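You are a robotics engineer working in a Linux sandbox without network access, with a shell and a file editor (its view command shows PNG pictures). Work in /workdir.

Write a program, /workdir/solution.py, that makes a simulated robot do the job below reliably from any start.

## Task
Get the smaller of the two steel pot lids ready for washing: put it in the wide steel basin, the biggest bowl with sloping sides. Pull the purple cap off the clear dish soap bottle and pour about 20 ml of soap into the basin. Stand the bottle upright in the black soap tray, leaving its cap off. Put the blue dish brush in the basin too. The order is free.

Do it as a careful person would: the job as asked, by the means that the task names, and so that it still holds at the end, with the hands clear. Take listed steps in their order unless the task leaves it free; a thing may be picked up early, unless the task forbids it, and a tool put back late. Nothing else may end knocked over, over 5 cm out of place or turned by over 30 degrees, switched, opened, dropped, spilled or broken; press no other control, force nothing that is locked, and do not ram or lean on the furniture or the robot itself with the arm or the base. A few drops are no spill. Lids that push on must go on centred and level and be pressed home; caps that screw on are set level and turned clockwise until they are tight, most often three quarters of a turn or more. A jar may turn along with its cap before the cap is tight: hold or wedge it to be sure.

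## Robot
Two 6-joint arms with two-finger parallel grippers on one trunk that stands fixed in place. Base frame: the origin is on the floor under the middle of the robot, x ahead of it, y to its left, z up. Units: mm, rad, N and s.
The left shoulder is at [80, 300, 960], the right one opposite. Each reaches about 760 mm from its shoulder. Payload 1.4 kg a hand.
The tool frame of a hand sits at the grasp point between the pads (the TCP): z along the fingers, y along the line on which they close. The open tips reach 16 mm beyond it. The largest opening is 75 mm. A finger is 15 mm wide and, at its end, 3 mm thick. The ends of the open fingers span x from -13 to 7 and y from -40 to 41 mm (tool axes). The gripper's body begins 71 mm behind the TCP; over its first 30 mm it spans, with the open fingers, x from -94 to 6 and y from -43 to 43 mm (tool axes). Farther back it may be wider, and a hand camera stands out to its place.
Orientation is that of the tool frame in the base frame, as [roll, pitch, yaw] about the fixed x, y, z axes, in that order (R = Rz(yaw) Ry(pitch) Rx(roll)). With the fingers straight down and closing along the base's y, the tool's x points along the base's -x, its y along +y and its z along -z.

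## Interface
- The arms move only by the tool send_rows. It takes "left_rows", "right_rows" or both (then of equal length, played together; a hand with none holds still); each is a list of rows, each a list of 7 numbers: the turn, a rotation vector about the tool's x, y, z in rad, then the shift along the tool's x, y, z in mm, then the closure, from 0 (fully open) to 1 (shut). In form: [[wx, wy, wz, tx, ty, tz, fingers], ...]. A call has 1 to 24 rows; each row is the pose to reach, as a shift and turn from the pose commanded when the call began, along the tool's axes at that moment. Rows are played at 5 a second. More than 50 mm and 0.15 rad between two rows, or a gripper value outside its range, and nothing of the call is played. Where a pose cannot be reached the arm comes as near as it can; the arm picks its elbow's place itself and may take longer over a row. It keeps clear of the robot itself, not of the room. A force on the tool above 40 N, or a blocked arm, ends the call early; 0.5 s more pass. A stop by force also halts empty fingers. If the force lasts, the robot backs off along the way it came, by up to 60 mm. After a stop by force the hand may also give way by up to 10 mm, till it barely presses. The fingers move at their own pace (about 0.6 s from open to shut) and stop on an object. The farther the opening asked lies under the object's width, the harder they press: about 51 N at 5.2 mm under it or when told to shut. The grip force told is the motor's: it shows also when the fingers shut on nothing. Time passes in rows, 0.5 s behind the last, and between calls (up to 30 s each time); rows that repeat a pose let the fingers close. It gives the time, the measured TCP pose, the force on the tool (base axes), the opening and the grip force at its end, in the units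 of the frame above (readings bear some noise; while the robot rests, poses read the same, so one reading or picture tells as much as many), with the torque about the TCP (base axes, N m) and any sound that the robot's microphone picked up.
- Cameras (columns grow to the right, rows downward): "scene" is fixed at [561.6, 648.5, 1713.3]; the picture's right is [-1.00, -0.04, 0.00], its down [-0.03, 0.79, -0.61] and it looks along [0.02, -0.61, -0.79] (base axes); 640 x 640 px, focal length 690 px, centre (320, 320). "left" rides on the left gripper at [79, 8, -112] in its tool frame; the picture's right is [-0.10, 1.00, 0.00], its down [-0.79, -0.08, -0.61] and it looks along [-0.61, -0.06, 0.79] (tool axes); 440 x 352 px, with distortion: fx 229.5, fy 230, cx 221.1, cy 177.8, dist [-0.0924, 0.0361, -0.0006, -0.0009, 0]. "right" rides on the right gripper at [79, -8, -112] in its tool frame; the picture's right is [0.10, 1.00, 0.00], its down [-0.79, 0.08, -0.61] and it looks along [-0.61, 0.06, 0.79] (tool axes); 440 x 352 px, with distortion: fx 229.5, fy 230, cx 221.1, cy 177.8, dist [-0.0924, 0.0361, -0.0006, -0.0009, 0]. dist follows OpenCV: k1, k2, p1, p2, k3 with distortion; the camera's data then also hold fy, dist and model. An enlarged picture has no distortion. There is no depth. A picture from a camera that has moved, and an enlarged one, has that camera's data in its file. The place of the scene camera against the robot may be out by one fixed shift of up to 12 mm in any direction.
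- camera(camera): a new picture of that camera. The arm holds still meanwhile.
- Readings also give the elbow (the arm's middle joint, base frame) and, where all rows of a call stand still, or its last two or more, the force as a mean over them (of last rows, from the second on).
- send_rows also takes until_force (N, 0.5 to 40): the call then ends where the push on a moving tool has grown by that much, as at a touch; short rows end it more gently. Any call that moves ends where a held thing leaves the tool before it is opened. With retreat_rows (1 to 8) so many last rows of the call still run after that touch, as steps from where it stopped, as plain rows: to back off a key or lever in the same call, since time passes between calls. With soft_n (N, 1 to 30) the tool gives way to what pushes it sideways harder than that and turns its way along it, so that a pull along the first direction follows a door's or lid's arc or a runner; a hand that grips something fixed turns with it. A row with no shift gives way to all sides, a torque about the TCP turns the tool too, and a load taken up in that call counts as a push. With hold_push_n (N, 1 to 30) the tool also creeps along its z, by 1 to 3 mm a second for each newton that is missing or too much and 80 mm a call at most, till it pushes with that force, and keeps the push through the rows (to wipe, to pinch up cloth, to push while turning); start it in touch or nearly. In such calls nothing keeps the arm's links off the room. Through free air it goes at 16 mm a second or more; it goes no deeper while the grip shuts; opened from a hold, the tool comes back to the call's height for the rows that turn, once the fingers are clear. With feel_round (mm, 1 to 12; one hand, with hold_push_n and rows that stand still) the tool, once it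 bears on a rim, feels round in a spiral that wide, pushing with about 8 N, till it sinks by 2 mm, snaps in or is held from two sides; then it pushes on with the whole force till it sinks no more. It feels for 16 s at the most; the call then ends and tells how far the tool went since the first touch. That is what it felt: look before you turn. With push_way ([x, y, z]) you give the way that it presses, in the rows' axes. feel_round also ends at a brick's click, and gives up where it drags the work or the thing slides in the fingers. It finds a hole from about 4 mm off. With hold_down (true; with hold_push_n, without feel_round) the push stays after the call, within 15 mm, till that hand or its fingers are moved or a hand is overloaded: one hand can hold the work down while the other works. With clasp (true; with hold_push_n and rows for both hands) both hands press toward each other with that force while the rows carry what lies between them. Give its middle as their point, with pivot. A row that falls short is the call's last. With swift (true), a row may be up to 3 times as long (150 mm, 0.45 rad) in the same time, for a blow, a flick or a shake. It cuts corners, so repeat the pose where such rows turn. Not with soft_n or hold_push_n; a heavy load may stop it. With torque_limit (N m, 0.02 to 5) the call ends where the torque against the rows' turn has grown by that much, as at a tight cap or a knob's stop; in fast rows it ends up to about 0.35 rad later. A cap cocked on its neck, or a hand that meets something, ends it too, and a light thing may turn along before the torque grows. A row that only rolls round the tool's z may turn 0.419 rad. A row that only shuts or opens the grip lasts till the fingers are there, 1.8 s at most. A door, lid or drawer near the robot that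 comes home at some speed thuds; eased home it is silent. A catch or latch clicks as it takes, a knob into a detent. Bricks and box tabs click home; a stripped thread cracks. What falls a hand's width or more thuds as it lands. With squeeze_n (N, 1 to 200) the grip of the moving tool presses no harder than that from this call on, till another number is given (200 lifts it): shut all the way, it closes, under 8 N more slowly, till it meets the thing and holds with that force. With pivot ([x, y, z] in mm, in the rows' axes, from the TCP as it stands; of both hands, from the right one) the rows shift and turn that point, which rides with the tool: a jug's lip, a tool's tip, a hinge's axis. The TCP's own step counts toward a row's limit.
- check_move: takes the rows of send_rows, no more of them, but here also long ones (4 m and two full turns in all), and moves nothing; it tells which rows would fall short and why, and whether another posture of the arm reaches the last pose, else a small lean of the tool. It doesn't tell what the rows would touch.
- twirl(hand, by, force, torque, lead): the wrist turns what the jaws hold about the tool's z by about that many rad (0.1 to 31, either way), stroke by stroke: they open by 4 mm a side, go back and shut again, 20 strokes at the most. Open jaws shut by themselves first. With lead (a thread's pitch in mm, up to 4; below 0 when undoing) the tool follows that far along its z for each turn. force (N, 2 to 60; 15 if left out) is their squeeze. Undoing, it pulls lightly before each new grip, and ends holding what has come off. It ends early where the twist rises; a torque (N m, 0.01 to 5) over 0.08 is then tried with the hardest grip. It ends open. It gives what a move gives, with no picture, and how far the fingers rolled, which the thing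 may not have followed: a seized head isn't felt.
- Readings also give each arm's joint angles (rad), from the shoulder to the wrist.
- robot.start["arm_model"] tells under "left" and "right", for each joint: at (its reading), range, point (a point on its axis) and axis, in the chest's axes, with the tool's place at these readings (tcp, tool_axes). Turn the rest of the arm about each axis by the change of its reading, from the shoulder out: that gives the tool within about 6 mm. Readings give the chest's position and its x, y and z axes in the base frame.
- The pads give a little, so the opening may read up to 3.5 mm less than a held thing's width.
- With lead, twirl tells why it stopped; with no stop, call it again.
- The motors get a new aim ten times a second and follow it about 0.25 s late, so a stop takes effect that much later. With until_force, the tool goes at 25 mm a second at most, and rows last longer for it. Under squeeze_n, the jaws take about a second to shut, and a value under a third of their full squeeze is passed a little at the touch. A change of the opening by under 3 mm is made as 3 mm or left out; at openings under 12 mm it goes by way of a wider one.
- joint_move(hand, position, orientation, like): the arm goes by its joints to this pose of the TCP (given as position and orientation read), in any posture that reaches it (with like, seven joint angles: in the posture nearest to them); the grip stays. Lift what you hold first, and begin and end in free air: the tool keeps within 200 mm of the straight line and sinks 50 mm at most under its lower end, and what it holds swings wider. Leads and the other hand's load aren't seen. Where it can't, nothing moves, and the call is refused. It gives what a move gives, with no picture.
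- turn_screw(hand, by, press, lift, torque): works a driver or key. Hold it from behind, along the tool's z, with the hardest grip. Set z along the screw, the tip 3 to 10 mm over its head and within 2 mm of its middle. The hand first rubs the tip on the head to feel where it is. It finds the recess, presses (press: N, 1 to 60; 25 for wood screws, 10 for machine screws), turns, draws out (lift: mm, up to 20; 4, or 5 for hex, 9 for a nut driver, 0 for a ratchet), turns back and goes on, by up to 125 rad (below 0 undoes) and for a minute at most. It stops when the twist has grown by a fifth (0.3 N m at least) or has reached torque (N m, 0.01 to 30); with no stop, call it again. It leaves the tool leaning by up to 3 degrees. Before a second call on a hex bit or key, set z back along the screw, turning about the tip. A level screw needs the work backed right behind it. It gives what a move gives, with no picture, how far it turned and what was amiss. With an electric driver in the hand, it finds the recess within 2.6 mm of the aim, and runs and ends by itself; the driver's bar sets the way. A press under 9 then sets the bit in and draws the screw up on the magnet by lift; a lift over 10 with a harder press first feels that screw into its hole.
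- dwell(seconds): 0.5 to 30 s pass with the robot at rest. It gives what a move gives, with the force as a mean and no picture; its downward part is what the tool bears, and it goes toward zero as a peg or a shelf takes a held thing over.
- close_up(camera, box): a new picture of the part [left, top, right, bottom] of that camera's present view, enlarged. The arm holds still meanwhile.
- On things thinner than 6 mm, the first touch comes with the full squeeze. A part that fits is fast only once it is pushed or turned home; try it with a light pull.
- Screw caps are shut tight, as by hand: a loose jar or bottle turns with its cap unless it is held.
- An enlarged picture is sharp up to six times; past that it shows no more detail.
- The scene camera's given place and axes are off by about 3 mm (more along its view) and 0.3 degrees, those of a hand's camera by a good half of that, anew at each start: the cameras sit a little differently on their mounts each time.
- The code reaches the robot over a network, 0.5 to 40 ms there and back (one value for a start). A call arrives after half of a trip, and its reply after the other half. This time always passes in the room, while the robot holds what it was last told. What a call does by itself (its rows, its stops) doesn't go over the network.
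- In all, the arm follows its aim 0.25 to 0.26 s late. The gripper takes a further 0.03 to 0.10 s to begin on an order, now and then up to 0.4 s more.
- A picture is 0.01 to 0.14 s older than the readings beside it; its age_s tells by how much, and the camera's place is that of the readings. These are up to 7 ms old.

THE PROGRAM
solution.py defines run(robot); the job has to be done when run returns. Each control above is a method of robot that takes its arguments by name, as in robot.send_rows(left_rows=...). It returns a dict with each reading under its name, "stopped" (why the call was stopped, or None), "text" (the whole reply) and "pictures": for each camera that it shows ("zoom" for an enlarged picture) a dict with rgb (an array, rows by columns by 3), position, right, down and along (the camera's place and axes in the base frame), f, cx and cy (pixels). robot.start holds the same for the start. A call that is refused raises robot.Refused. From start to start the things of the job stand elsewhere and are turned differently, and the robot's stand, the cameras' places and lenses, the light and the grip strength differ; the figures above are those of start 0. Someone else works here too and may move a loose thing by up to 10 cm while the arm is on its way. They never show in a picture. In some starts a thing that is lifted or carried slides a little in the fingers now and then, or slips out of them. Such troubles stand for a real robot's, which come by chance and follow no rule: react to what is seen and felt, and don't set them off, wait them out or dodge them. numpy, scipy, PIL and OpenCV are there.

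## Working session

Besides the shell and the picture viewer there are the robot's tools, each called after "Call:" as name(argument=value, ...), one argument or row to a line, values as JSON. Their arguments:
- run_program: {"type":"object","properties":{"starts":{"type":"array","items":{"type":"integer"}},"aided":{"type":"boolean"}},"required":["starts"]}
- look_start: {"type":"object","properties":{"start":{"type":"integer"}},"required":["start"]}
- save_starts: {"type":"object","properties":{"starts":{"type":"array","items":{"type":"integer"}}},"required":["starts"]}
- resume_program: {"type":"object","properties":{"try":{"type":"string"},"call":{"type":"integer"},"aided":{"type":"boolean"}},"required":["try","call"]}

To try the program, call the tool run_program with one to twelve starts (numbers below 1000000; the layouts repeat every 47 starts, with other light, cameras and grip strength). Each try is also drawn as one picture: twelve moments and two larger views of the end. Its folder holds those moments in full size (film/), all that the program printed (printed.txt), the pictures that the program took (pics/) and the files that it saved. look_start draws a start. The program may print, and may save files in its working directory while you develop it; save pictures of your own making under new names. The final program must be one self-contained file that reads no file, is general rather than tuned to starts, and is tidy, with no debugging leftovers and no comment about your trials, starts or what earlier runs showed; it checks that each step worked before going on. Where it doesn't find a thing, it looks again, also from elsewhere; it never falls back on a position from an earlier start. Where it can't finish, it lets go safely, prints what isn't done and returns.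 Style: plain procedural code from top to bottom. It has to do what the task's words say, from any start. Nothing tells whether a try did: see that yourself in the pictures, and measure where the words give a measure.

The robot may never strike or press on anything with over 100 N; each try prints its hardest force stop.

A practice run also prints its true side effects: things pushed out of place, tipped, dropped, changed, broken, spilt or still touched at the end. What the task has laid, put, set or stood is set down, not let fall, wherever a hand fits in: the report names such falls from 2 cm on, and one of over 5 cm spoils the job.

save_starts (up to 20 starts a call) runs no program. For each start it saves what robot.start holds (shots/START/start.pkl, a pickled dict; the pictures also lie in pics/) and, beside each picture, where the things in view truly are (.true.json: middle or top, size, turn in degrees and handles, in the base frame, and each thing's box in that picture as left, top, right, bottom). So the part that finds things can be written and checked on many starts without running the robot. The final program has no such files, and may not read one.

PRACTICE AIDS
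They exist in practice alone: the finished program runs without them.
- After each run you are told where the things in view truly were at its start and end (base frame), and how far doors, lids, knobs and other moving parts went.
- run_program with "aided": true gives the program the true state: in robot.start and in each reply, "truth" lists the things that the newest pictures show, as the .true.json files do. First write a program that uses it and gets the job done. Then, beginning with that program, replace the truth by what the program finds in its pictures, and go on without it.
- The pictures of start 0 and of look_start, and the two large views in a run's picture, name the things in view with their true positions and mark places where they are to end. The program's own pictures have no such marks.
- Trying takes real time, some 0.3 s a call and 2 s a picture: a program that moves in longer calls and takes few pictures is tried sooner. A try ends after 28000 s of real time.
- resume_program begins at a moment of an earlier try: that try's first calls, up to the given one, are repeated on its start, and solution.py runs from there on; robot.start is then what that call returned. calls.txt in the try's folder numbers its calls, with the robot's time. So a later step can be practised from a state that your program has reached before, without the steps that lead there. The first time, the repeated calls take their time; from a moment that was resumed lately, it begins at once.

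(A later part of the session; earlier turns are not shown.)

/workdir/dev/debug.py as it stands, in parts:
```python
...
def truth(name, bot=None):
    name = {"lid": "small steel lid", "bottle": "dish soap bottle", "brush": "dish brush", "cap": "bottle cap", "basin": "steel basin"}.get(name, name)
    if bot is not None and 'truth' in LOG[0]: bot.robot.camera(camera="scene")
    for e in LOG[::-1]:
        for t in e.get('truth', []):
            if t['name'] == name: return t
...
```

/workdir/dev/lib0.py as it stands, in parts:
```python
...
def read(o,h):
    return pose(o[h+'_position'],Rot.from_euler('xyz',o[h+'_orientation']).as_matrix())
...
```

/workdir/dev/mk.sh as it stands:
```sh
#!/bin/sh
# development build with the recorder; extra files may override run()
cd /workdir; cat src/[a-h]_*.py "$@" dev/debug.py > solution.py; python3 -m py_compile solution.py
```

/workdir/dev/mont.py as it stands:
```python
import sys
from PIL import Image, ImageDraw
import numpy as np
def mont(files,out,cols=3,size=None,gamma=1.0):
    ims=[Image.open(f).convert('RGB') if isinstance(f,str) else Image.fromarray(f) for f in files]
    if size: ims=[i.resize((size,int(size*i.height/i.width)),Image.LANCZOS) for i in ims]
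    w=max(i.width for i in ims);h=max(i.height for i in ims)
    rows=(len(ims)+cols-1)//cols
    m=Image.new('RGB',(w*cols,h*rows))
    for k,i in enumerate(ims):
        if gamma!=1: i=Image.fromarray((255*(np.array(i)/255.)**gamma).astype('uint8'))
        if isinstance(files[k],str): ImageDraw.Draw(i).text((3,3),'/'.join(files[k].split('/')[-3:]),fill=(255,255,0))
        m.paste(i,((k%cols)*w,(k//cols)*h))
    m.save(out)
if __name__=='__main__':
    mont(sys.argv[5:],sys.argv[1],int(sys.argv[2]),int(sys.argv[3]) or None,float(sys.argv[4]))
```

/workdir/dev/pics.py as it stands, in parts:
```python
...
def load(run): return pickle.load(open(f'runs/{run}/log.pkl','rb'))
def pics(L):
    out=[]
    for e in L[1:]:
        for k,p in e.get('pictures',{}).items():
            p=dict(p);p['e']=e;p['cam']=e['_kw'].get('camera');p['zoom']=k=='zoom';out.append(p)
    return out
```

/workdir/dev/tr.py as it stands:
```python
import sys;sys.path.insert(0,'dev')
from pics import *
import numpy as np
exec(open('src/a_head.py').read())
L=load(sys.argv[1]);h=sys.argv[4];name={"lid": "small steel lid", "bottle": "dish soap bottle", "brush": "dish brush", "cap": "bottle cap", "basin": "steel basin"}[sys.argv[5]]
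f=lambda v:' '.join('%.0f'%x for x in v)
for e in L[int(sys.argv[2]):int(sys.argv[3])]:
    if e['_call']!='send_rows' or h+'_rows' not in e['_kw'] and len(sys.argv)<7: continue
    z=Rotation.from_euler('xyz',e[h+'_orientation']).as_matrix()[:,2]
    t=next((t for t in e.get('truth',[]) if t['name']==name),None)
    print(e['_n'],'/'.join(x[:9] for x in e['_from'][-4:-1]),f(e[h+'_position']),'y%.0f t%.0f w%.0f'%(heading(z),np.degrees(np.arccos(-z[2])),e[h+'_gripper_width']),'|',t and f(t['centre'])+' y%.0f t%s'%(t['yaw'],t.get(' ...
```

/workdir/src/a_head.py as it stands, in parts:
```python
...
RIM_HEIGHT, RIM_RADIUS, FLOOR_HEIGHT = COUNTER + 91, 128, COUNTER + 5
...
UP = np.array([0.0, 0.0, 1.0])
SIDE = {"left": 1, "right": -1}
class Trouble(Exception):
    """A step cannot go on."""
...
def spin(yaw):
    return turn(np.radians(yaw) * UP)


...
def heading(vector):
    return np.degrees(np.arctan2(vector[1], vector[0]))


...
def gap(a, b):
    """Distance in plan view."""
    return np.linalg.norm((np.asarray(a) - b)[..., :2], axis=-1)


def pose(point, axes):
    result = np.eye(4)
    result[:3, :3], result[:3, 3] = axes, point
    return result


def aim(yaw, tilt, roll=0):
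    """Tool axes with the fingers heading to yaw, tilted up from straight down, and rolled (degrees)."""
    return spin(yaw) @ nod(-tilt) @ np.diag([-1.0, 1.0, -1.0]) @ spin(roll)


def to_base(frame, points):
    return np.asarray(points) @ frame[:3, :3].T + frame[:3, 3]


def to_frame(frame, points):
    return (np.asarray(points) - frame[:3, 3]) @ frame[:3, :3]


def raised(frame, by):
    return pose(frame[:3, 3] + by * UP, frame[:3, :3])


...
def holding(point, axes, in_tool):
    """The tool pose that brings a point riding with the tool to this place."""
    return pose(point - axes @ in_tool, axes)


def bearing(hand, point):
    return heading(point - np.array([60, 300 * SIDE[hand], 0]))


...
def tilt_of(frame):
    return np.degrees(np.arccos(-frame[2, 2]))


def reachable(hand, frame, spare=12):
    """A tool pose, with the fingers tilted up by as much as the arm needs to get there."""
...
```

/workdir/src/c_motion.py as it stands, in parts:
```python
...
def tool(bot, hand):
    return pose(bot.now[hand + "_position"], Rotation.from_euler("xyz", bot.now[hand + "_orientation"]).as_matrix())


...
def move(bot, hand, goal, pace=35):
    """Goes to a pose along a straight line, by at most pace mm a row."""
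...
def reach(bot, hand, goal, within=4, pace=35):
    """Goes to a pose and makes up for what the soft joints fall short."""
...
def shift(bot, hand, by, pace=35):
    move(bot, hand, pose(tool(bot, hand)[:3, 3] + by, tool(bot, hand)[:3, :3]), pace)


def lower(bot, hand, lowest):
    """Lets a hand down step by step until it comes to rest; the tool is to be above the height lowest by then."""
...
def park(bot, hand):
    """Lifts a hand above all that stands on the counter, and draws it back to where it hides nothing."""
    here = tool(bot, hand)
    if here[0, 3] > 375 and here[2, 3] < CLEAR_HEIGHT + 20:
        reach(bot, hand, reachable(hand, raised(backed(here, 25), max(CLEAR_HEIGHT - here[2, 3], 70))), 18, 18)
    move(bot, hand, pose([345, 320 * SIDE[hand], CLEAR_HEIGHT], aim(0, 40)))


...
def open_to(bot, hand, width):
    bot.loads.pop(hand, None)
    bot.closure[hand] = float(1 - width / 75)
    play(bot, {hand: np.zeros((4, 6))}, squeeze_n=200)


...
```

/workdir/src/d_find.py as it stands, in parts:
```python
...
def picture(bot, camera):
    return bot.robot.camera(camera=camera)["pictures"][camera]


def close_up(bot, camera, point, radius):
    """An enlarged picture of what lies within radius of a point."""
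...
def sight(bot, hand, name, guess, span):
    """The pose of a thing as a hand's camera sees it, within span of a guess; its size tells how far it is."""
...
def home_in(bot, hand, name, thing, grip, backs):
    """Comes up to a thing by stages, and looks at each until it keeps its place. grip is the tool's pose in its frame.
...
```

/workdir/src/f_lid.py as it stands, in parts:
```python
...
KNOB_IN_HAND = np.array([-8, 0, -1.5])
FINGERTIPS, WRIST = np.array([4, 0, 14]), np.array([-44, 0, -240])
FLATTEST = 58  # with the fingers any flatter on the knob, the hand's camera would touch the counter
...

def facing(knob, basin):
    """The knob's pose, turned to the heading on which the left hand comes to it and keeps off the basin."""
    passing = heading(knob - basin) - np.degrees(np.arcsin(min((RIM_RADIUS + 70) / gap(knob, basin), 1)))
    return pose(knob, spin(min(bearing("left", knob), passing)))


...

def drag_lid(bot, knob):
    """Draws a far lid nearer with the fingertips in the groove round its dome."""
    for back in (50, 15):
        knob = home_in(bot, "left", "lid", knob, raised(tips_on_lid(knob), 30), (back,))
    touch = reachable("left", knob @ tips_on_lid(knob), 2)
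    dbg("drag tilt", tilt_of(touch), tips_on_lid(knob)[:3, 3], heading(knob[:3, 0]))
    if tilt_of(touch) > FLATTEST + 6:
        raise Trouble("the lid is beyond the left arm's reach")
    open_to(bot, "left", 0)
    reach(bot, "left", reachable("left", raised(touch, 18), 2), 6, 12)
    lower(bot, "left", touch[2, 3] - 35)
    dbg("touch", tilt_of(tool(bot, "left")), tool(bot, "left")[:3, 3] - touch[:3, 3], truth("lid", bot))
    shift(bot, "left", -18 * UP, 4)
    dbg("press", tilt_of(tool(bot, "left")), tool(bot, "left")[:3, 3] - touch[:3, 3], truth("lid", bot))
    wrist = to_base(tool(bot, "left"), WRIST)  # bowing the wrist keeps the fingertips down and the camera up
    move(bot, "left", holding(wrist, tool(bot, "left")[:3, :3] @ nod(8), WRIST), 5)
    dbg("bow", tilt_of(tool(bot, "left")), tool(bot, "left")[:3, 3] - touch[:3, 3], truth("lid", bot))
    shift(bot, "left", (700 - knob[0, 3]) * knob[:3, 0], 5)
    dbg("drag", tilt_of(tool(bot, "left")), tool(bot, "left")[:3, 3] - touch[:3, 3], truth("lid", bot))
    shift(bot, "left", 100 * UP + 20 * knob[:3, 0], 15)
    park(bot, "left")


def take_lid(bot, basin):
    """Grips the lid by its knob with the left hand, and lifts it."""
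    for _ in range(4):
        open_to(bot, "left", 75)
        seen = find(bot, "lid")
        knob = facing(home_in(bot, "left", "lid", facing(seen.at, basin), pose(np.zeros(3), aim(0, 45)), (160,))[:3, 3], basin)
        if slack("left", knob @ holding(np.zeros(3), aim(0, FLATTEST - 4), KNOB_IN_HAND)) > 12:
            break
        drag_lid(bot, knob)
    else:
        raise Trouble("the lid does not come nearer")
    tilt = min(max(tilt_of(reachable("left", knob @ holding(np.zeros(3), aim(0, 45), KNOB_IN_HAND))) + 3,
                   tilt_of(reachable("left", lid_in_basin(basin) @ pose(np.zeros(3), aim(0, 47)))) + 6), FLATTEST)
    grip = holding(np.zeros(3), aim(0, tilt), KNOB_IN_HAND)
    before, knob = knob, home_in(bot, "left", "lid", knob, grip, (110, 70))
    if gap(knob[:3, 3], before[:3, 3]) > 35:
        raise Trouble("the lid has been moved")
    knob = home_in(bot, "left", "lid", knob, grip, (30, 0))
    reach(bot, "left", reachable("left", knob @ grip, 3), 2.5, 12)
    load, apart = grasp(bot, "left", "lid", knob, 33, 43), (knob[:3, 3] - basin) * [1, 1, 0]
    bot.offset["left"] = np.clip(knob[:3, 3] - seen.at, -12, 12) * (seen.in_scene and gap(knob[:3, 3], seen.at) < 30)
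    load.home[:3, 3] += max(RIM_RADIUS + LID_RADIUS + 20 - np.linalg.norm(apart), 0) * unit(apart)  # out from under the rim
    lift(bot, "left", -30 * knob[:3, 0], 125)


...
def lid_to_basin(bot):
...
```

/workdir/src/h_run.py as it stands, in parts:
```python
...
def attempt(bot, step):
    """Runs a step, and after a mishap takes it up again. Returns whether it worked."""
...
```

```bash
cd /workdir && sed -n '/find lid/,$p' runs/049_start110/dbg.txt | awk -F'[][]' '$2>135 && $2<330' | cut -c1-170 | head -90
```

```text
[136] lower 41.68 [ 0.   8.2  0.4 -0.2]
[137] touch 61.36 [0.6 2.4 6.7] ([826.0, 438.0, 887.0], -77.0, 0)
[139] press 61.82 [0.4 2.5 6.4] ([826.0, 438.0, 887.0], -77.0, 0)
[141] bow 61.02 [-2.8  1.9  3.8] ([826.0, 438.0, 887.0], -77.0, 0)
[144] drag 58.33 [-132.7  -19.8   -7.4] ([826.0, 438.0, 887.0], -77.0, 0)
[149] find lid [821.3 435.7 908. ] 0 0.83
[151] sight lid [847.4 447.2 904.9] [26.1 11.5 -3.1] [0. 0. 0.] 0.67
[153] sight lid [829.2 443.4 911.4] [-18.2  -3.7   6.6] [0. 0. 0.] 0.66
[156] sight lid [828.7 442.1 912.5] [-0.5 -1.4  1. ] [0. 0. 0.] 0.66
[159] sight lid [829.4 441.5 912.8] [ 0.7 -0.6  0.4] [0. 0. 0.] 0.71
[159] drag tilt 61.0 [-67.1   0.  -25.3] 10.59
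[164] lower 43.34 [ 0.  11.9  3.5 -0.4]
[165] touch 61.99 [0.  0.4 8.3] ([826.0, 438.0, 887.0], -77.0, 0)
[167] press 62.4 [-0.4  0.3  7.9] ([826.0, 438.0, 887.0], -77.0, 0)
[169] bow 61.71 [-2.6 -0.2  5.6] ([826.0, 438.0, 887.0], -77.0, 0)
[172] drag 58.9 [-138.   -25.5   -7.4] ([826.0, 438.0, 887.0], -77.0, 0)
[177] find lid [821.3 435.7 908. ] 0 0.83
[179] sight lid [848.5 447.5 905.2] [27.3 11.8 -2.8] [0. 0. 0.] 0.67
[181] sight lid [830.  444.2 911.4] [-18.6  -3.3   6.2] [0. 0. 0.] 0.65
[184] sight lid [828.7 442.9 913.3] [-1.3 -1.3  1.9] [0. 0. 0.] 0.67
[189] sight lid [828.2 440.3 913. ] [-0.5 -2.7 -0.3] [0. 0. 0.] 0.68
[189] drag tilt 61.0 [-67.1   0.  -25.3] 10.6
[195] lower 42.78 [ 0.  11.3  0.4 -0.4]
[196] touch 62.11 [-0.1  0.3  7.8] ([826.0, 438.0, 887.0], -77.0, 0)
[198] press 62.51 [-0.4  0.4  7.5] ([826.0, 438.0, 887.0], -77.0, 0)
[200] bow 62.11 [-1.6  0.3  6.2] ([826.0, 438.0, 887.0], -77.0, 0)
[203] drag 58.79 [-136.2  -25.8   -7.3] ([826.0, 438.0, 887.0], -77.0, 0)
[208] find lid [821.3 435.8 908. ] 0 0.83
[210] sight lid [847.8 447.6 905.2] [26.5 11.9 -2.8] [0. 0. 0.] 0.66
[212] sight lid [830.  444.  911.6] [-17.8  -3.6   6.4] [0. 0. 0.] 0.64
[215] sight lid [829.6 443.1 911.9] [-0.4 -0.9  0.4] [0. 0. 0.] 0.65
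[219] sight lid [828.7 442.5 912.5] [-0.8 -0.6  0.5] [0. 0. 0.] 0.71
[219] drag tilt 61.0 [-67.1   0.  -25.3] 10.62
[224] lower 42.81 [ 0.   8.2  0.7 -0.1]
[225] touch 61.88 [-0.8  0.7  7.8] ([826.0, 438.0, 887.0], -77.0, 0)
[227] press 62.51 [-1.2  0.2  8.1] ([826.0, 438.0, 887.0], -77.0, 0)
[229] bow 62.22 [-2.6  1.5  7.5] ([826.0, 438.0, 887.0], -77.0, 0)
[232] drag 58.79 [-137.8  -24.2   -7.1] ([826.0, 438.0, 887.0], -77.0, 0)
[235] TROUBLE lid_to_basin the lid does not come nearer
[236] find basin [688. 104. 951.] 0 0.79
[238] find lid [821.3 435.7 908. ] 0 0.83
[240] sight lid [849.4 447.7 904.1] [28.1 11.9 -3.9] [0. 0. 0.] 0.67
[242] sight lid [829.5 444.1 911.1] [-19.9  -3.6   7. ] [0. 0. 0.] 0.66
[245] sight lid [829.6 443.2 911.9] [ 0.1 -0.8  0.8] [0. 0. 0.] 0.65
[248] sight lid [829.8 441.2 912.2] [ 0.3 -2.   0.3] [0. 0. 0.] 0.72
[248] drag tilt 61.0 [-67.1   0.  -25.3] 10.6
[253] lower 43.34 [ 0.   4.7 -1.   0.8]
[254] touch 62.11 [-1.3  1.1  8.3] ([826.0, 438.0, 887.0], -77.0, 0)
[256] press 62.68 [-1.2  1.1  9. ] ([826.0, 438.0, 887.0], -77.0, 0)
[258] bow 62.11 [-2.6  0.7  7.1] ([826.0, 438.0, 887.0], -77.0, 0)
[261] drag 59.01 [-137.5  -24.7   -7. ] ([826.0, 438.0, 887.0], -77.0, 0)
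[266] find lid [821.4 435.8 908. ] 0 0.84
[268] sight lid [850.7 447.4 903.8] [29.3 11.6 -4.2] [0. 0. 0.] 0.68
[270] sight lid [849.  445.9 906.3] [-1.7 -1.5  2.5] [0. 0. 0.] 0.7
[272] sight lid [829.1 440.3 911.1] [-19.9  -5.6   4.8] [0. 0. 0.] 0.65
[275] sight lid [829.7 439.1 912.2] [ 0.6 -1.2  1.1] [0. 0. 0.] 0.65
[279] short left 11.08
[280] sight lid [833.6 441.2 913.6] [3.9 2.  1.4] [0. 0. 0.] 0.74
[280] drag tilt 61.0 [-71.1   0.  -25.3] 10.48
[286] lower 41.26 [ 0.   9.8 -0.2  0.3]
[287] touch 61.88 [-1.   0.2  6.3] ([826.0, 438.0, 887.0], -77.0, 0)
[289] press 62.34 [-1.2  0.4  6.7] ([826.0, 438.0, 887.0], -77.0, 0)
[291] bow 62.17 [-2.1 -0.2  6.3] ([826.0, 438.0, 887.0], -77.0, 0)
[294] drag 58.39 [-142.2  -25.8   -8.2] ([826.0, 438.0, 887.0], -77.0, 0)
[299] find lid [821.7 435.8 908. ] 0 0.84
[301] sight lid [851.1 448.  903.1] [29.4 12.2 -4.9] [0. 0. 0.] 0.67
[303] sight lid [849.2 445.4 905.9] [-1.9 -2.6  2.8] [0. 0. 0.] 0.68
[306] sight lid [829.1 439.9 911.2] [-20.1  -5.5   5.3] [0. 0. 0.] 0.64
[308] sight lid [830.4 439.4 912.3] [ 1.3 -0.4  1.1] [0. 0. 0.] 0.65
[311] sight lid [829.3 439.8 913. ] [-1.1  0.4  0.6] [0. 0. 0.] 0.7
[311] drag tilt 61.0 [-67.1   0.  -25.3] 10.44
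[316] lower 43.51 [ 0.  10.4 -0.2 -0.3]
[317] touch 62.17 [-0.5 -1.   8.5] ([826.0, 438.0, 887.0], -77.0, 0)
[319] press 62.68 [-1.1 -0.4  7.8] ([826.0, 438.0, 887.0], -77.0, 0)
[321] bow 61.82 [-2.8 -1.3  5.9] ([826.0, 438.0, 887.0], -77.0, 0)
[324] drag 58.9 [-137.4  -25.9   -7.4] ([826.0, 438.0, 887.0], -77.0, 0)
[329] find lid [821.7 435.7 908. ] 0 0.84
```

```bash
cd /workdir && cat dev/pics.py; python3 - <<'E'
import sys;sys.path.insert(0,'dev')
from pics import *
L=load('049_start102')
for e in L[144:156]: print(e['_n'],e['_call'],list(e.get('pictures',{})), e['left_gripper_width'], e['left_gripper_force'], e['left_wrist_force'], e['text'][:0])
print(L[153]['text'])
E
grep -c "" runs/04[4-9]*/printed.txt | grep -v ":0"; grep -h "left the tool\|slipped" runs/04[0-9]*/printed.txt | grep -v STOP | cut -c1-60 | sort | uniq -c
```

```text
import pickle,sys,glob
sys.path.insert(0,'dev')
from mont import mont
def load(run): return pickle.load(open(f'runs/{run}/log.pkl','rb'))
def pics(L):
    out=[]
    for e in L[1:]:
        for k,p in e.get('pictures',{}).items():
            p=dict(p);p['e']=e;p['cam']=e['_kw'].get('camera');p['zoom']=k=='zoom';out.append(p)
    return out
144 send_rows [] 75.1 0.0 [8.3, 2.2, 1.4] 
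145 send_rows [] 75.1 0.1 [6.8, 1.3, -0.8] 
146 send_rows [] 75.1 0.0 [-1.5, 0.0, -3.3] 
147 close_up ['zoom'] 75.1 0.0 [-1.5, 0.0, -3.3] 
148 send_rows [] 75.1 0.0 [-6.9, -2.4, -2.6] 
149 send_rows [] 40.0 30.9 [-0.9, 0.0, 0.1] 
150 send_rows [] 39.7 52.3 [-0.9, -1.1, 0.7] 
151 send_rows [] 39.7 52.4 [-8.5, -3.4, -4.5] 
152 send_rows [] 39.7 53.0 [-5.0, -1.5, -6.1] 
153 send_rows [] 0.0 40.9 [1.4, -1.0, 0.3] 
154 send_rows [] 29.9 0.1 [-0.7, -0.5, 0.2] 
155 send_rows [] 29.9 0.1 [0.8, -1.9, 1.0] 
time_s: 263.6
left_position: [671.0, 116.2, 1063.5]
left_orientation: [3.084, 1.045, 2.796]
left_wrist_force: [1.4, -1.0, 0.3]
left_torque: [-0.01, -0.01, 0.01]
left_gripper_width: 0.0
left_gripper_force: 40.9
left_joint angles: [0.298, 0.824, 0.0, 0.654, 0.618, 1.587, -0.024]
left_elbow: [264.0, 237.0, 1140.0]
right_position: [343.7, -319.8, 1030.3]
right_orientation: [-3.136, 0.701, 3.141]
right_wrist_force: [0.1, -0.1, -0.2]
right_torque: [0.01, 0.0, 0.02]
right_gripper_width: 75.1
right_gripper_force: 0.1
right_joint angles: [-0.089, -0.412, 0.0, 2.061, 0.792, 1.518, -0.068]
right_elbow: [-24.8, -292.1, 1202.1]
left joints allow a turn about the tool's z of: [1.92, -2.094]
chest position: [-0.1, -0.0, 960.0]
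chest axes: [[1.0, 0.0, 0.0], [0.0, 1.0, 0.0], [0.0, 0.0, 1.0]]
stopped in row 14 (left hand): the held thing left the tool; the commanded pose is now the measured one
runs/044_start21/printed.txt:1
runs/044_start23/printed.txt:12
runs/044_start25/printed.txt:7
runs/045_start21/printed.txt:2
runs/045_start29/printed.txt:1
runs/046_start32/printed.txt:7
runs/046_start33/printed.txt:12
runs/046_start37/printed.txt:2
runs/047_start33/printed.txt:1
runs/048_start44/printed.txt:1
runs/049_start100/printed.txt:2
runs/049_start102/printed.txt:2
runs/049_start106/printed.txt:6
runs/049_start110/printed.txt:14
runs/049_start111/printed.txt:4
      2 FAILED ['drag_lid', 'shift', 'move', 'play'] Trouble('stoppe
      1 brush_to_basin: stopped in row 1 (left hand): the held thing
      1 lid_to_basin: stopped in row 1 (left hand): the held thing l
      1 lid_to_basin: stopped in row 14 (left hand): the held thing 
      1 lid_to_basin: stopped in row 4 (left hand): the held thing l
      3 lid_to_basin: stopped in row 5 (left hand): the held thing l
      1 pull_cap: stopped in row 5 (right hand): the held thing left
      2 pull_cap: stopped in row 6 (right hand): the held thing left
      7 pull_cap: the bottle has slipped
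```

```bash
cd /workdir && cat > dev/slides.py <<'E'
import sys,glob;sys.path.insert(0,'dev')
from pics import *
import numpy as np
exec(open('src/a_head.py').read())
np.set_printoptions(precision=0,suppress=True,linewidth=200)
NAMES={'left':['small steel lid','bottle cap','dish brush'],'right':['dish soap bottle','dish brush']}
for d in sorted(sum((glob.glob(f'runs/{a}*') for a in sys.argv[1:]),[])):
    try: L=load(d[5:])
    except Exception: continue
    out=[]
    for h in NAMES:
        last=None;name=None
        for e in L[1:]:
            if e['_call']!='send_rows' or 'truth' not in e: continue
            T=pose(e[h+'_position'],Rotation.from_euler('xyz',e[h+'_orientation']).as_matrix())
            w=e[h+'_gripper_width'];f=e[h+'_gripper_force']
            tr={t['name']:t for t in e['truth']}
            if 'grasp' in e['_from'] and h+'_rows' in e['_kw']:
                fr=e['_from']
                name='small steel lid' if 'take_lid' in fr else 'dish brush' if ('take_brush' in fr or 'pass_brush' in fr) else 'dish soap bottle' if h=='right' else 'bottle cap'
                last=None;n0=e['_n']
            if f<15: name=None
            if name is None or name not in tr: continue
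            t=tr[name]
            c=np.array(t['centre'],float)
            rel=to_frame(T,c)
            if last is not None and (np.linalg.norm(rel-last[0])>9 or abs(w-last[1])>1.2) and 'lower' not in e['_from'] and 'pour' not in e['_from'][:3]+['x'] and 'tip_bottle' not in e['_from']:
                out.append(f"{h[0]} {name[-6:]} [{e['_n']}=g+{e['_n']-n0}] {e['_from'][-3][:6]} d{rel-last[0]} w{last[1]:.1f}>{w:.1f} z{c[2]:.0f}")
            last=(rel,w)
    if out: print(d[5:],*out,sep='\n   ')
E
python3 dev/slides.py 044 045 046 048 049 | cut -c1-120 | head -150
```

```text
044_start10
   l le cap [42=g+4] put_ca d[-8. -3. -5.] w25.6>25.6 z1099
044_start15
   l  brush [200=g+5] reach d[-4.  2. -9.] w23.5>23.5 z1011
044_start21
   r bottle [24=g+2] lift d[21. -4.  9.] w41.0>32.0 z958
044_start22
   l le cap [41=g+4] park d[-7. -1.  7.] w25.2>25.2 z963
   l  brush [186=g+5] reach d[ 4.  1. 17.] w22.2>22.2 z999
   r bottle [25=g+4] pull_c d[  0.   4. -10.] w41.1>41.1 z1050
044_start23
   l  brush [239=g+5] reach d[-4.  3. -8.] w21.6>21.6 z1033
044_start25
   l  brush [278=g+5] reach d[-7.  4. -8.] w23.3>23.2 z1019
045_start21
   r bottle [26=g+2] lift d[40. -4. 14.] w40.7>24.5 z943
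   r  brush [194=g+1] lift d[11. -1. 10.] w15.8>16.2 z905
045_start25
   l  brush [224=g+5] reach d[-6.  3. -7.] w23.2>23.2 z1008
045_start27
   l le cap [41=g+5] park d[-9. -2. -5.] w25.5>25.5 z1027
   l  brush [189=g+5] reach d[ 5. -5.  7.] w23.8>23.8 z1007
045_start28
   l  brush [207=g+5] reach d[-5. -5. -8.] w23.0>23.0 z1006
046_start32
   l le cap [42=g+5] park d[-9. -3. 10.] w25.5>25.5 z1016
   l le cap [43=g+6] put_ca d[ 7. -8.  2.] w25.5>25.5 z1001
   l el lid [146=g+3] reach d[-2. 11. -4.] w39.6>39.6 z1025
   l el lid [149=g+6] reach d[-8. -2. -4.] w39.6>39.6 z929
   l  brush [215=g+1] pass_b d[295.  62. 979.] w31.8>0.0 z23
   l  brush [216=g+2] recove d[ -0. -12.   6.] w0.0>0.0 z20
   l  brush [247=g+33] park d[ 617. -817. -371.] w0.0>0.0 z20
   r  brush [186=g+1] lift d[18. -2. 12.] w15.5>15.9 z899
046_start33
   l el lid [166=g+2] lift d[102.   8.  59.] w38.9>0.0 z887
   r bottle [23=g+2] lift d[19.  1.  2.] w41.2>36.1 z960
   r bottle [65=g+44] reach d[4. 1. 0.] w35.0>31.1 z988
   r bottle [97=g+3] lift d[110.  25.  48.] w40.9>0.0 z942
046_start34
   l le cap [46=g+5] park d[ 2.  7. -6.] w25.2>25.2 z1033
046_start35
   l  brush [187=g+5] reach d[ 7.  1. 16.] w23.4>23.4 z1008
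046_start36
   l le cap [48=g+5] park d[ 4.  9. -7.] w25.3>25.3 z1038
   l  brush [198=g+5] reach d[ -3.   0. -12.] w23.0>23.0 z1018
   r bottle [30=g+4] pull_c d[-5.  6.  9.] w40.2>40.2 z1084
   r bottle [31=g+5] reach d[ 4. -2. 12.] w40.2>40.2 z989
   r  brush [180=g+3] pass_b d[-7. -2.  6.] w15.7>15.7 z1024
   r  brush [181=g+4] pass_b d[ 1. -6. 10.] w15.7>15.7 z996
046_start37
   r bottle [28=g+2] lift d[19. -1.  7.] w41.0>35.0 z955
   r bottle [31=g+5] reach d[-6.  4. -6.] w35.0>35.0 z939
   r bottle [49=g+23] put_ba d[41. -8. 12.] w34.0>28.2 z1040
   r bottle [50=g+24] reach d[-28.   4.  -1.] w28.2>28.2 z979
   r bottle [91=g+5] reach d[-6.  3. -7.] w41.0>41.0 z958
   r bottle [163=g+77] reach d[-4.  8. -1.] w41.0>41.0 z1009
   r  brush [268=g+2] lift d[-13.   2.  -1.] w16.5>16.5 z1017
   r  brush [270=g+4] pass_b d[ -3.  -1. -10.] w16.5>16.5 z979
046_start38
   l  brush [209=g+1] pass_b d[ 0. -5.  0.] w25.2>22.8 z934
046_start39
   l le cap [46=g+5] park d[  4.   9. -12.] w25.3>25.3 z1042
   l  brush [210=g+5] reach d[ -2.   2. -15.] w22.3>22.3 z1031
   r  brush [187=g+1] lift d[14. -0. 12.] w15.9>15.9 z902
048_start32
   l le cap [39=g+1] attemp d[13. -2. 12.] w25.5>25.2 z1040
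   l le cap [42=g+4] park d[-9. -2. 10.] w25.2>25.2 z996
   l le cap [43=g+5] put_ca d[ 7. -8.  3.] w25.2>25.2 z983
   l el lid [147=g+3] reach d[-2.  9. -3.] w39.2>39.2 z1026
   l  brush [200=g+5] reach d[ 5. -3. 16.] w22.6>21.8 z1001
048_start40
   l le cap [45=g+4] put_ca d[-7.  1. -6.] w25.4>25.3 z1125
   l le cap [46=g+5] park d[12.  6. -4.] w25.3>25.3 z1036
   l el lid [150=g+3] reach d[-13.  -6.  -5.] w39.4>39.4 z1046
   l el lid [151=g+4] reach d[13.  2.  4.] w39.4>39.4 z1019
   l  brush [203=g+5] reach d[ -4.   2. -15.] w23.8>23.8 z1017
   r  brush [183=g+1] lift d[12.  2.  9.] w15.7>16.2 z903
   r  brush [186=g+4] pass_b d[ 6.  5. -9.] w15.8>15.7 z969
048_start41
   r  brush [185=g+2] lift d[27.  1.  9.] w15.3>15.9 z996
048_start44
   r bottle [24=g+2] lift d[26.  0.  7.] w41.8>33.6 z951
048_start45
   l le cap [49=g+5] park d[ 3.  6. -7.] w25.4>25.4 z1035
049_start100
   l le cap [43=g+5] park d[ 4. 11. -9.] w25.1>25.1 z1053
   l el lid [153=g+2] lift d[70.  4. 73.] w39.3>0.0 z887
   l  brush [237=g+5] reach d[ -5.   3. -15.] w23.8>23.8 z1011
049_start101
   r bottle [28=g+4] pull_c d[11.  3. -5.] w41.5>40.9 z1029
049_start102
   l le cap [49=g+8] reach d[-3.  1.  3.] w24.9>22.6 z898
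   l el lid [151=g+1] lift d[14. -1. 11.] w39.7>39.7 z913
   l el lid [153=g+3] reach d[107.   2.  79.] w39.7>0.0 z895
049_start103
   l le cap [45=g+5] park d[ 6.  7. -8.] w25.2>25.1 z1042
   l el lid [164=g+3] reach d[-3. -8. -2.] w39.4>39.4 z1041
   l  brush [213=g+5] reach d[ -2.   2. -13.] w23.8>23.8 z1018
   l  brush [216=g+8] reach d[9. 0. 5.] w23.8>23.8 z965
049_start105
   l le cap [39=g+5] park d[ 5.  5. -6.] w25.2>25.2 z1042
   l  brush [180=g+5] reach d[-3. -1. -8.] w23.2>23.2 z1009
049_start106
   l el lid [269=g+1] lift d[16.  1. 19.] w39.2>36.5 z893
   l el lid [270=g+2] lift d[18. -5.  6.] w36.5>0.0 z887
   l  brush [342=g+5] reach d[ 0. -7.  6.] w21.4>21.4 z1009
   r bottle [28=g+2] lift d[39. -0. 10.] w41.9>25.8 z942
   r bottle [61=g+2] lift d[25. -3.  7.] w41.9>33.5 z946
   r bottle [93=g+2] lift d[37. -1. 16.] w48.6>29.5 z947
049_start107
   l le cap [42=g+5] park d[  4.   7. -10.] w25.5>25.5 z1041
   l  brush [248=g+5] reach d[ -3.   1. -12.] w23.1>23.1 z1008
049_start109
   l  brush [233=g+5] reach d[-4.  2. -8.] w23.0>23.0 z1014
049_start111
   l el lid [174=g+2] lift d[112.  20.  70.] w39.0>0.0 z887
   l el lid [198=g+2] lift d[110.  23.  77.] w39.2>0.0 z887
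```

```bash
cd /workdir && cat dev/x.py | head -30; cat > dev/x.py <<'E'


def run(robot):
    bot = SimpleNamespace(robot=robot, now=robot.start, closure={"left": 1.0, "right": 0.0}, loads={}, taken={}, mishaps=0,
                          offset={hand: np.zeros(3) for hand in SIDE})
    bot.first = {hand: tool(bot, hand) for hand in SIDE}
    home = tool(bot, "left")
    knob = pose(to_base(home, KNOB_IN_HAND), spin(heading(home[:3, 2])))
    picture(bot, "left"); close_up(bot, "left", knob[:3, 3], 45)
    away = -30 * knob[:3, 0]
    move(bot, "left", reachable("left", pose(home[:3, 3] + 0.2 * away + 60 * UP, home[:3, :3]), 3), 12)
    move(bot, "left", reachable("left", pose(home[:3, 3] + away + 125 * UP, home[:3, :3]), 3), 20)
    picture(bot, "left"); close_up(bot, "left", to_base(tool(bot, "left"), KNOB_IN_HAND), 45)
E
dev/mk.sh dev/x.py
```

```text
def run(robot):
    bot = SimpleNamespace(robot=robot, now=robot.start, closure={hand: 0.0 for hand in SIDE}, loads={}, taken={},
                          offset={hand: np.zeros(3) for hand in SIDE},
                          soap=SimpleNamespace(marks=np.full(2, np.nan), roll=90, gave=0, expected=0, poured=0))
    bot.first = {hand: tool(bot, hand) for hand in SIDE}
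    attempt(bot, let_go)
    uncapped = attempt(bot, pull_cap) and attempt(bot, put_cap_down)
```

Call:
resume_program(
  try="049_start102",
  call=150,
  aided=true,
)

```text
start 102: the program ran to its end; ended at 261 s after 10 calls; force stops 0; side effects: small lid is still touched; picture: runs/050_start102/film.png
truly, at the start (base frame, mm): small steel lid middle [697.0, 457.0, 887.0], turned -109.0 degrees; steel basin middle [690.0, 110.0, 905.0], turned -180.0 degrees; dish soap bottle middle [592.0, -63.0, 942.0], turned -171.0 degrees; black soap tray top [670.0, -270.0, 863.0], turned 180.0 degrees; dish brush middle [670.0, -130.0, 880.0], turned -180.0 degrees; soap tray middle [675.0, -269.0, 877.0], turned 180.0 degrees; scouring pad middle [696.0, -279.0, 870.0]; bottle cap middle [592.0, -63.0, 1015.0], turned -171.0 degrees; kitchen scale middle [700.0, 730.0, 869.0], turned -90.0 degrees
truly, at the end (base frame, mm): small steel lid middle [669.0, 451.0, 995.0], turned -108.0 degrees; steel basin middle [690.0, 110.0, 905.0], turned 180.0 degrees; dish soap bottle middle [627.0, -289.0, 945.0], turned -149.0 degrees; black soap tray top [670.0, -270.0, 863.0], turned -180.0 degrees; dish brush middle [670.0, -130.0, 880.0], turned -180.0 degrees; lentil bowl middle [900.0, 575.0, 880.0], turned 180.0 degrees; kitchen scale middle [700.0, 730.0, 869.0], turned -90.0 degrees; soap tray middle [675.0, -270.0, 877.0], turned -180.0 degrees; kettle switch middle [943.0, 693.0, 898.0], turned to 0.0 degrees (shut 0.0, open 14.0); scouring pad middle [697.0, -279.0, 870.0]
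truly, parts that move: top drawer slides from 0 (shut) to 515 (open) mm: -0 at the start, -0 to -0 on the way, -0 at the end; right low cupboard door turns from 0 (shut) to 108 (open) degrees: 0 at the start, 0 to 0 on the way, 0 at the end; kettle switch turns from 0 (shut) to 14 (open) degrees: 0 at the start, 0 to 0 on the way, 0 at the end
```

```bash
cd /workdir && python3 - <<'E'
import sys;sys.path.insert(0,'dev')
from pics import *
L=load('050_start102');P=[p for p in pics(L) if p['cam']=='left']
print(len(P),[p['rgb'].shape for p in P])
mont([p['rgb'] for p in P[-4:]],'view/a.png',2,560,0.7)
E
python3 dev/tr.py 050_start102 1 12 left lid
```

```text
4 [(352, 440, 3), (351, 440, 3), (352, 440, 3), (351, 440, 3)]
3 run/run/move 683 456 948 y14 t53 w40 | 687 455 912 y-108 t2 
4 run/run/move 663 451 1030 y14 t55 w40 | 669 451 995 y-108 t4 
```

View /workdir/view/a.png

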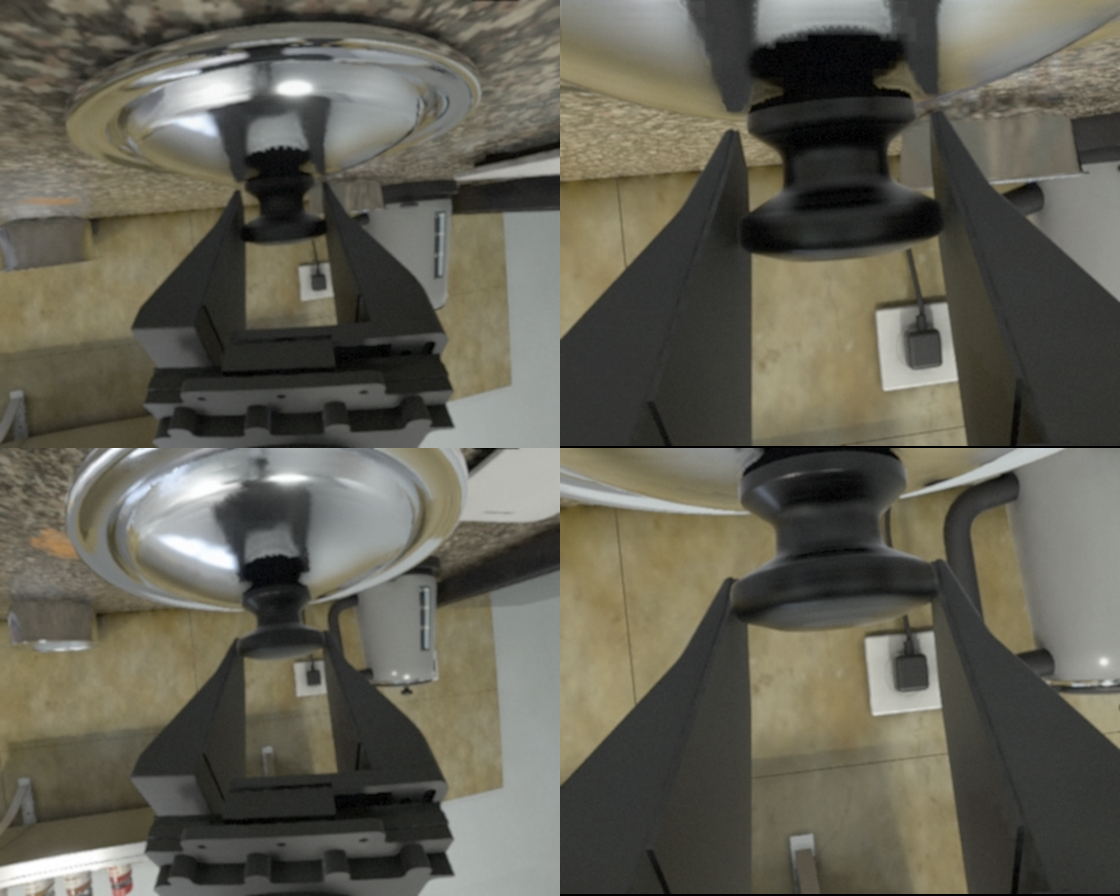

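```bash
cd /workdir && for s in "048_start41 183 190" "048_start40 181 188" "046_start32 184 190" "046_start39 185 191" "045_start21 192 197"; do set -- $s; echo $1; python3 dev/tr.py $1 $2 $3 right brush; done; cat > /tmp/t.py <<'E'
import sys;sys.path.insert(0,'dev')
from pics import *
import numpy as np
np.set_printoptions(precision=1,suppress=True)
for f in ('a_head','b_vision','c_motion','d_find','e_bottle','f_lid'): exec(open(f'src/{f}.py').read())
dbg=lambda *a:print(*a)
L=load('050_start102');P=[p for p in pics(L) if p['cam']=='left' and p['zoom']]
for p in P:
    e=p['e'];T=pose(e['left_position'],Rotation.from_euler('xyz',e['left_orientation']).as_matrix())
    close_up=lambda *a:p
    sight(None,'left','lid',pose(to_base(T,KNOB_IN_HAND),spin(heading(T[:3,2]))),22)
E
python3 /tmp/t.py
```

```text
048_start41
183 brush_to_/take_brus/grasp 655 18 888 y-0 t55 w15 | 701 14 880 y180 t2 
184 take_brus/lift/move 646 12 926 y-1 t56 w15 | 692 7 916 y180 t1 
185 take_brus/lift/move 607 2 1031 y-1 t58 w16 | 647 -1 996 y180 t16 
186 brush_to_/pass_brus/move 503 -101 1018 y45 t57 w16 | 528 -74 985 y-135 t17 
187 brush_to_/pass_brus/move 431 -65 996 y85 t55 w16 | 434 -30 963 y-95 t18 
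188 brush_to_/pass_brus/move 429 -57 944 y91 t55 w16 | 428 -22 913 y-90 t18 
048_start40
181 brush_to_/take_brus/grasp 634 -175 899 y2 t45 w16 | 680 -177 880 y-179 t0 
182 brush_to_/take_brus/grasp 634 -174 899 y2 t45 w16 | 680 -177 880 y-179 t0 
183 take_brus/lift/move 622 -179 938 y2 t43 w16 | 665 -180 903 y-179 t9 
184 take_brus/lift/move 591 -189 1044 y2 t45 w16 | 635 -190 1011 y-179 t7 
185 brush_to_/pass_brus/move 507 -111 1021 y44 t46 w16 | 538 -88 989 y-137 t8 
186 brush_to_/pass_brus/move 431 -57 1000 y84 t46 w16 | 434 -30 969 y-96 t9 
187 brush_to_/pass_brus/move 428 -56 949 y90 t45 w16 | 427 -28 920 y-91 t10 
046_start32
184 brush_to_/take_brus/grasp 653 -15 891 y-1 t50 w16 | 697 -17 880 y-180 t1 
185 brush_to_/take_brus/grasp 653 -15 890 y-1 t50 w16 | 697 -17 880 y-180 t1 
186 take_brus/lift/move 641 -21 931 y-1 t51 w16 | 682 -25 899 y-180 t8 
187 take_brus/lift/move 608 -30 1037 y-0 t54 w16 | 651 -32 1009 y-179 t5 
188 brush_to_/pass_brus/move 500 -109 1018 y44 t51 w16 | 530 -80 988 y-134 t9 
189 brush_to_/pass_brus/move 432 -68 999 y85 t50 w16 | 439 -29 967 y-94 t10 
046_start39
185 brush_to_/take_brus/grasp 571 -124 900 y-1 t45 w16 | 620 -129 880 y179 t0 
186 brush_to_/take_brus/grasp 571 -123 900 y-1 t45 w16 | 620 -129 880 y179 t0 
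187 take_brus/lift/move 559 -129 942 y-2 t43 w16 | 605 -135 902 y179 t6 
188 take_brus/lift/move 527 -141 1045 y-1 t45 w16 | 575 -147 1007 y179 t5 
189 brush_to_/pass_brus/move 500 -102 1026 y44 t47 w16 | 536 -71 987 y-136 t5 
190 brush_to_/pass_brus/move 436 -62 995 y84 t45 w16 | 442 -21 958 y-96 t7 
045_start21
192 brush_to_/take_brus/grasp 623 -81 889 y-4 t45 w16 | 670 -85 880 y177 t2 
193 brush_to_/take_brus/grasp 623 -81 889 y-4 t45 w16 | 670 -85 880 y177 t2 
194 take_brus/lift/move 612 -84 930 y-5 t43 w16 | 658 -90 905 y178 t4 
195 take_brus/lift/move 574 -80 1040 y-4 t45 w16 | 621 -84 1017 y178 t2 
196 brush_to_/pass_brus/move 506 -110 1010 y38 t45 w16 | 543 -81 985 y-140 t3 
sight lid [696.8 459.  911.2] [ 0.1 -0.1 -1.6] [0. 0. 0.] 0.5844917297363281
sight lid [ 712.5  457.5 1014.6] [ 46.3   5.8 -23.4] [-3.  0. -0.] 0.264627069234848
sight lid [ 712.1  458.1 1014.8] [ 45.9   6.3 -23.2] [-6.  0.  0.] 0.2865522801876068Traceback (most recent call last):
  File "/tmp/t.py", line 11, in <module>
    sight(None,'left','lid',pose(to_base(T,KNOB_IN_HAND),spin(heading(T[:3,2]))),22)
    ~~~~~^^^^^^^^^^^^^^^^^^^^^^^^^^^^^^^^^^^^^^^^^^^^^^^^^^^^^^^^^^^^^^^^^^^^^^^^^^^
  File "<string>", line 73, in sight
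  File "<string>", line 72, in sight
Trouble: the lid is not where it was
```

```bash
cd /workdir && cp -r src src_old6 && python3 - <<'E'
import re
s=open('src/f_lid.py').read()
a=s.index('def facing');b=s.index('def take_lid')
new='''def facing(knob, basin, room=70):
    """The knob's pose, turned to a heading on which the left hand comes to it with so much room beside the basin."""
    passing = heading(knob - basin) - np.degrees(np.arcsin(min((RIM_RADIUS + room) / gap(knob, basin), 1)))
    return pose(knob, spin(min(bearing("left", knob), passing)))


def drag_lid(bot, knob):
    """Draws a far lid nearer with the fingertips in the groove round its dome. The hand lies on its side to reach it."""
    tips = holding(GROOVE, aim(0, 45, DRAG_ROLL), FINGERTIPS)
    open_to(bot, "left", 0)
    knob = home_in(bot, "left", "lid", knob, raised(tips, 30), (50, 15))
    touch = reachable("left", knob @ tips, 4)
    dbg("drag tilt", tilt_of(touch), heading(knob[:3, 0]))
    if tilt_of(touch) > 66:
        raise Trouble("the lid is beyond the left arm's reach")
    reach(bot, "left", reachable("left", raised(touch, 18), 2), 6, 12)
    lower(bot, "left", touch[2, 3] - 35)
    dbg("touch", tilt_of(tool(bot, "left")), tool(bot, "left")[:3, 3] - touch[:3, 3], truth("lid", bot))
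    shift(bot, "left", -18 * UP, 4)
    dbg("press", tilt_of(tool(bot, "left")), tool(bot, "left")[:3, 3] - touch[:3, 3], truth("lid", bot))
    picture(bot, "left")
    shift(bot, "left", (700 - knob[0, 3]) * knob[:3, 0], 5)
    dbg("drag", tilt_of(tool(bot, "left")), tool(bot, "left")[:3, 3] - touch[:3, 3], truth("lid", bot))
    shift(bot, "left", 100 * UP + 20 * knob[:3, 0], 15)
    park(bot, "left")


'''
s=s[:a]+new+s[b:]
s=s.replace('FINGERTIPS, WRIST = np.array([4, 0, 14]), np.array([-44, 0, -240])','FINGERTIPS, GROOVE = np.array([-3, 0, 15]), np.array([-62, 0, -38])\nDRAG_ROLL = 90')
s=s.replace('        drag_lid(bot, knob)\n','        drag_lid(bot, facing(knob[:3, 3], basin, 105))\n')
open('src/f_lid.py','w').write(s)
E
cat > dev/x.py <<'E'


def run(robot):
    bot = SimpleNamespace(robot=robot, now=robot.start, closure={hand: 0.0 for hand in SIDE}, loads={}, taken={},
                          offset={hand: np.zeros(3) for hand in SIDE})
    bot.first = {hand: tool(bot, hand) for hand in SIDE}
    attempt(bot, let_go)
    bot.mishaps = 0
    lid_to_basin(bot)
E
dev/mk.sh dev/x.py; python3 - <<'E'
import numpy as np
exec(open('/workdir/src/a_head.py').read())
np.set_printoptions(precision=2,suppress=True)
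print(aim(0,45,90)[:,0])
for roll in (0,90,-90):
  print(roll,[int(tilt_of(reachable('left',pose([x,440,908],spin(bearing('left',np.array([x,440,0]))))@holding(np.array([-62,0,-38]),aim(0,45,roll),np.array([-3,0,15])),4))) for x in (780,800,820,830,840,850)+((860,870,880) if roll else ())])
E
grep -n "find basin\|find lid" runs/049_start110/dbg.txt | head; grep -n "drag" runs/049_start110/dbg.txt | head -3
```

```text
[-0.  1. -0.]
0 [45, 50, 55, 58, 61, 64]
90 [45, 45, 47, 50, 53, 57, 60, 65, 71]
-90 [45, 45, 47, 50, 53, 57, 61, 65, 72]
1:[9] find basin [688. 104. 951.] 0 0.8
2:[10] find lid [736.8 397.8 908. ] 0 0.82
3:[11] find basin [688. 104. 951.] 0 0.8
19:[58] find basin [688. 104. 951.] 0 0.8
40:[115] find basin [688. 104. 951.] 0 0.79
41:[117] find lid [736.9 397.8 908. ] 0 0.82
54:[149] find lid [821.3 435.7 908. ] 0 0.83
65:[177] find lid [821.3 435.7 908. ] 0 0.83
76:[208] find lid [821.3 435.8 908. ] 0 0.83
88:[236] find basin [688. 104. 951.] 0 0.79
48:[131] drag tilt 60.0 [-67.1   0.  -25.3] 8.75
53:[144] drag 58.33 [-132.7  -19.8   -7.4] ([826.0, 438.0, 887.0], -77.0, 0)
59:[159] drag tilt 61.0 [-67.1   0.  -25.3] 10.59
```

Call:
resume_program(
  try="049_start110",
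  call=148,
  aided=true,
)

```text
start 110: the program ran to its end; ended at 402 s after 120 calls; force stops 0; side effects: none; picture: runs/051_start110/film.png
truly, at the start (base frame, mm): small steel lid middle [741.0, 401.0, 887.0], turned -77.0 degrees; steel basin middle [690.0, 110.0, 905.0], turned -180.0 degrees; dish soap bottle middle [633.0, -58.0, 942.0], turned 7.0 degrees; black soap tray top [670.0, -270.0, 863.0], turned 180.0 degrees; dish brush middle [670.0, -130.0, 880.0], turned -180.0 degrees; soap tray middle [675.0, -269.0, 877.0], turned 180.0 degrees; scouring pad middle [696.0, -279.0, 870.0]; bottle cap middle [633.0, -58.0, 1015.0], turned 7.0 degrees
truly, at the end (base frame, mm): small steel lid middle [846.0, 445.0, 887.0], turned -77.0 degrees; steel basin middle [690.0, 110.0, 905.0], turned 180.0 degrees; dish soap bottle middle [625.0, -295.0, 945.0], turned 31.0 degrees; black soap tray top [670.0, -270.0, 863.0], turned -180.0 degrees; dish brush middle [670.0, -130.0, 880.0], turned -180.0 degrees; bottle cap middle [628.0, 497.0, 872.0], turned -180.0 degrees; soap tray middle [675.0, -270.0, 877.0], turned -180.0 degrees; scouring pad middle [696.0, -279.0, 870.0]
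truly, parts that move: top drawer slides from 0 (shut) to 515 (open) mm: -0 at the start, -0 to -0 on the way, -0 at the end; second drawer slides from 0 (shut) to 515 (open) mm: 0 at the start, 0 to 0 on the way, 0 at the end; right low cupboard door turns from 0 (shut) to 108 (open) degrees: 0 at the start, 0 to 0 on the way, 0 at the end; kitchen scale tare button slides from 0 (shut) to 2 (open) mm: -0 at the start, -0 to -0 on the way, -0 at the end; kettle switch turns from 0 (shut) to 14 (open) degrees: 0 at the start, 0 to 0 on the way, 0 at the end; kettle lid turns from 0 (shut) to 82 (open) degrees: -0 at the start, -0 to -0 on the way, -0 at the end
FAILED ['lid_to_basin', 'take_lid'] Trouble('the lid does not come nearer') raise Trouble("the lid does not come nearer")
```

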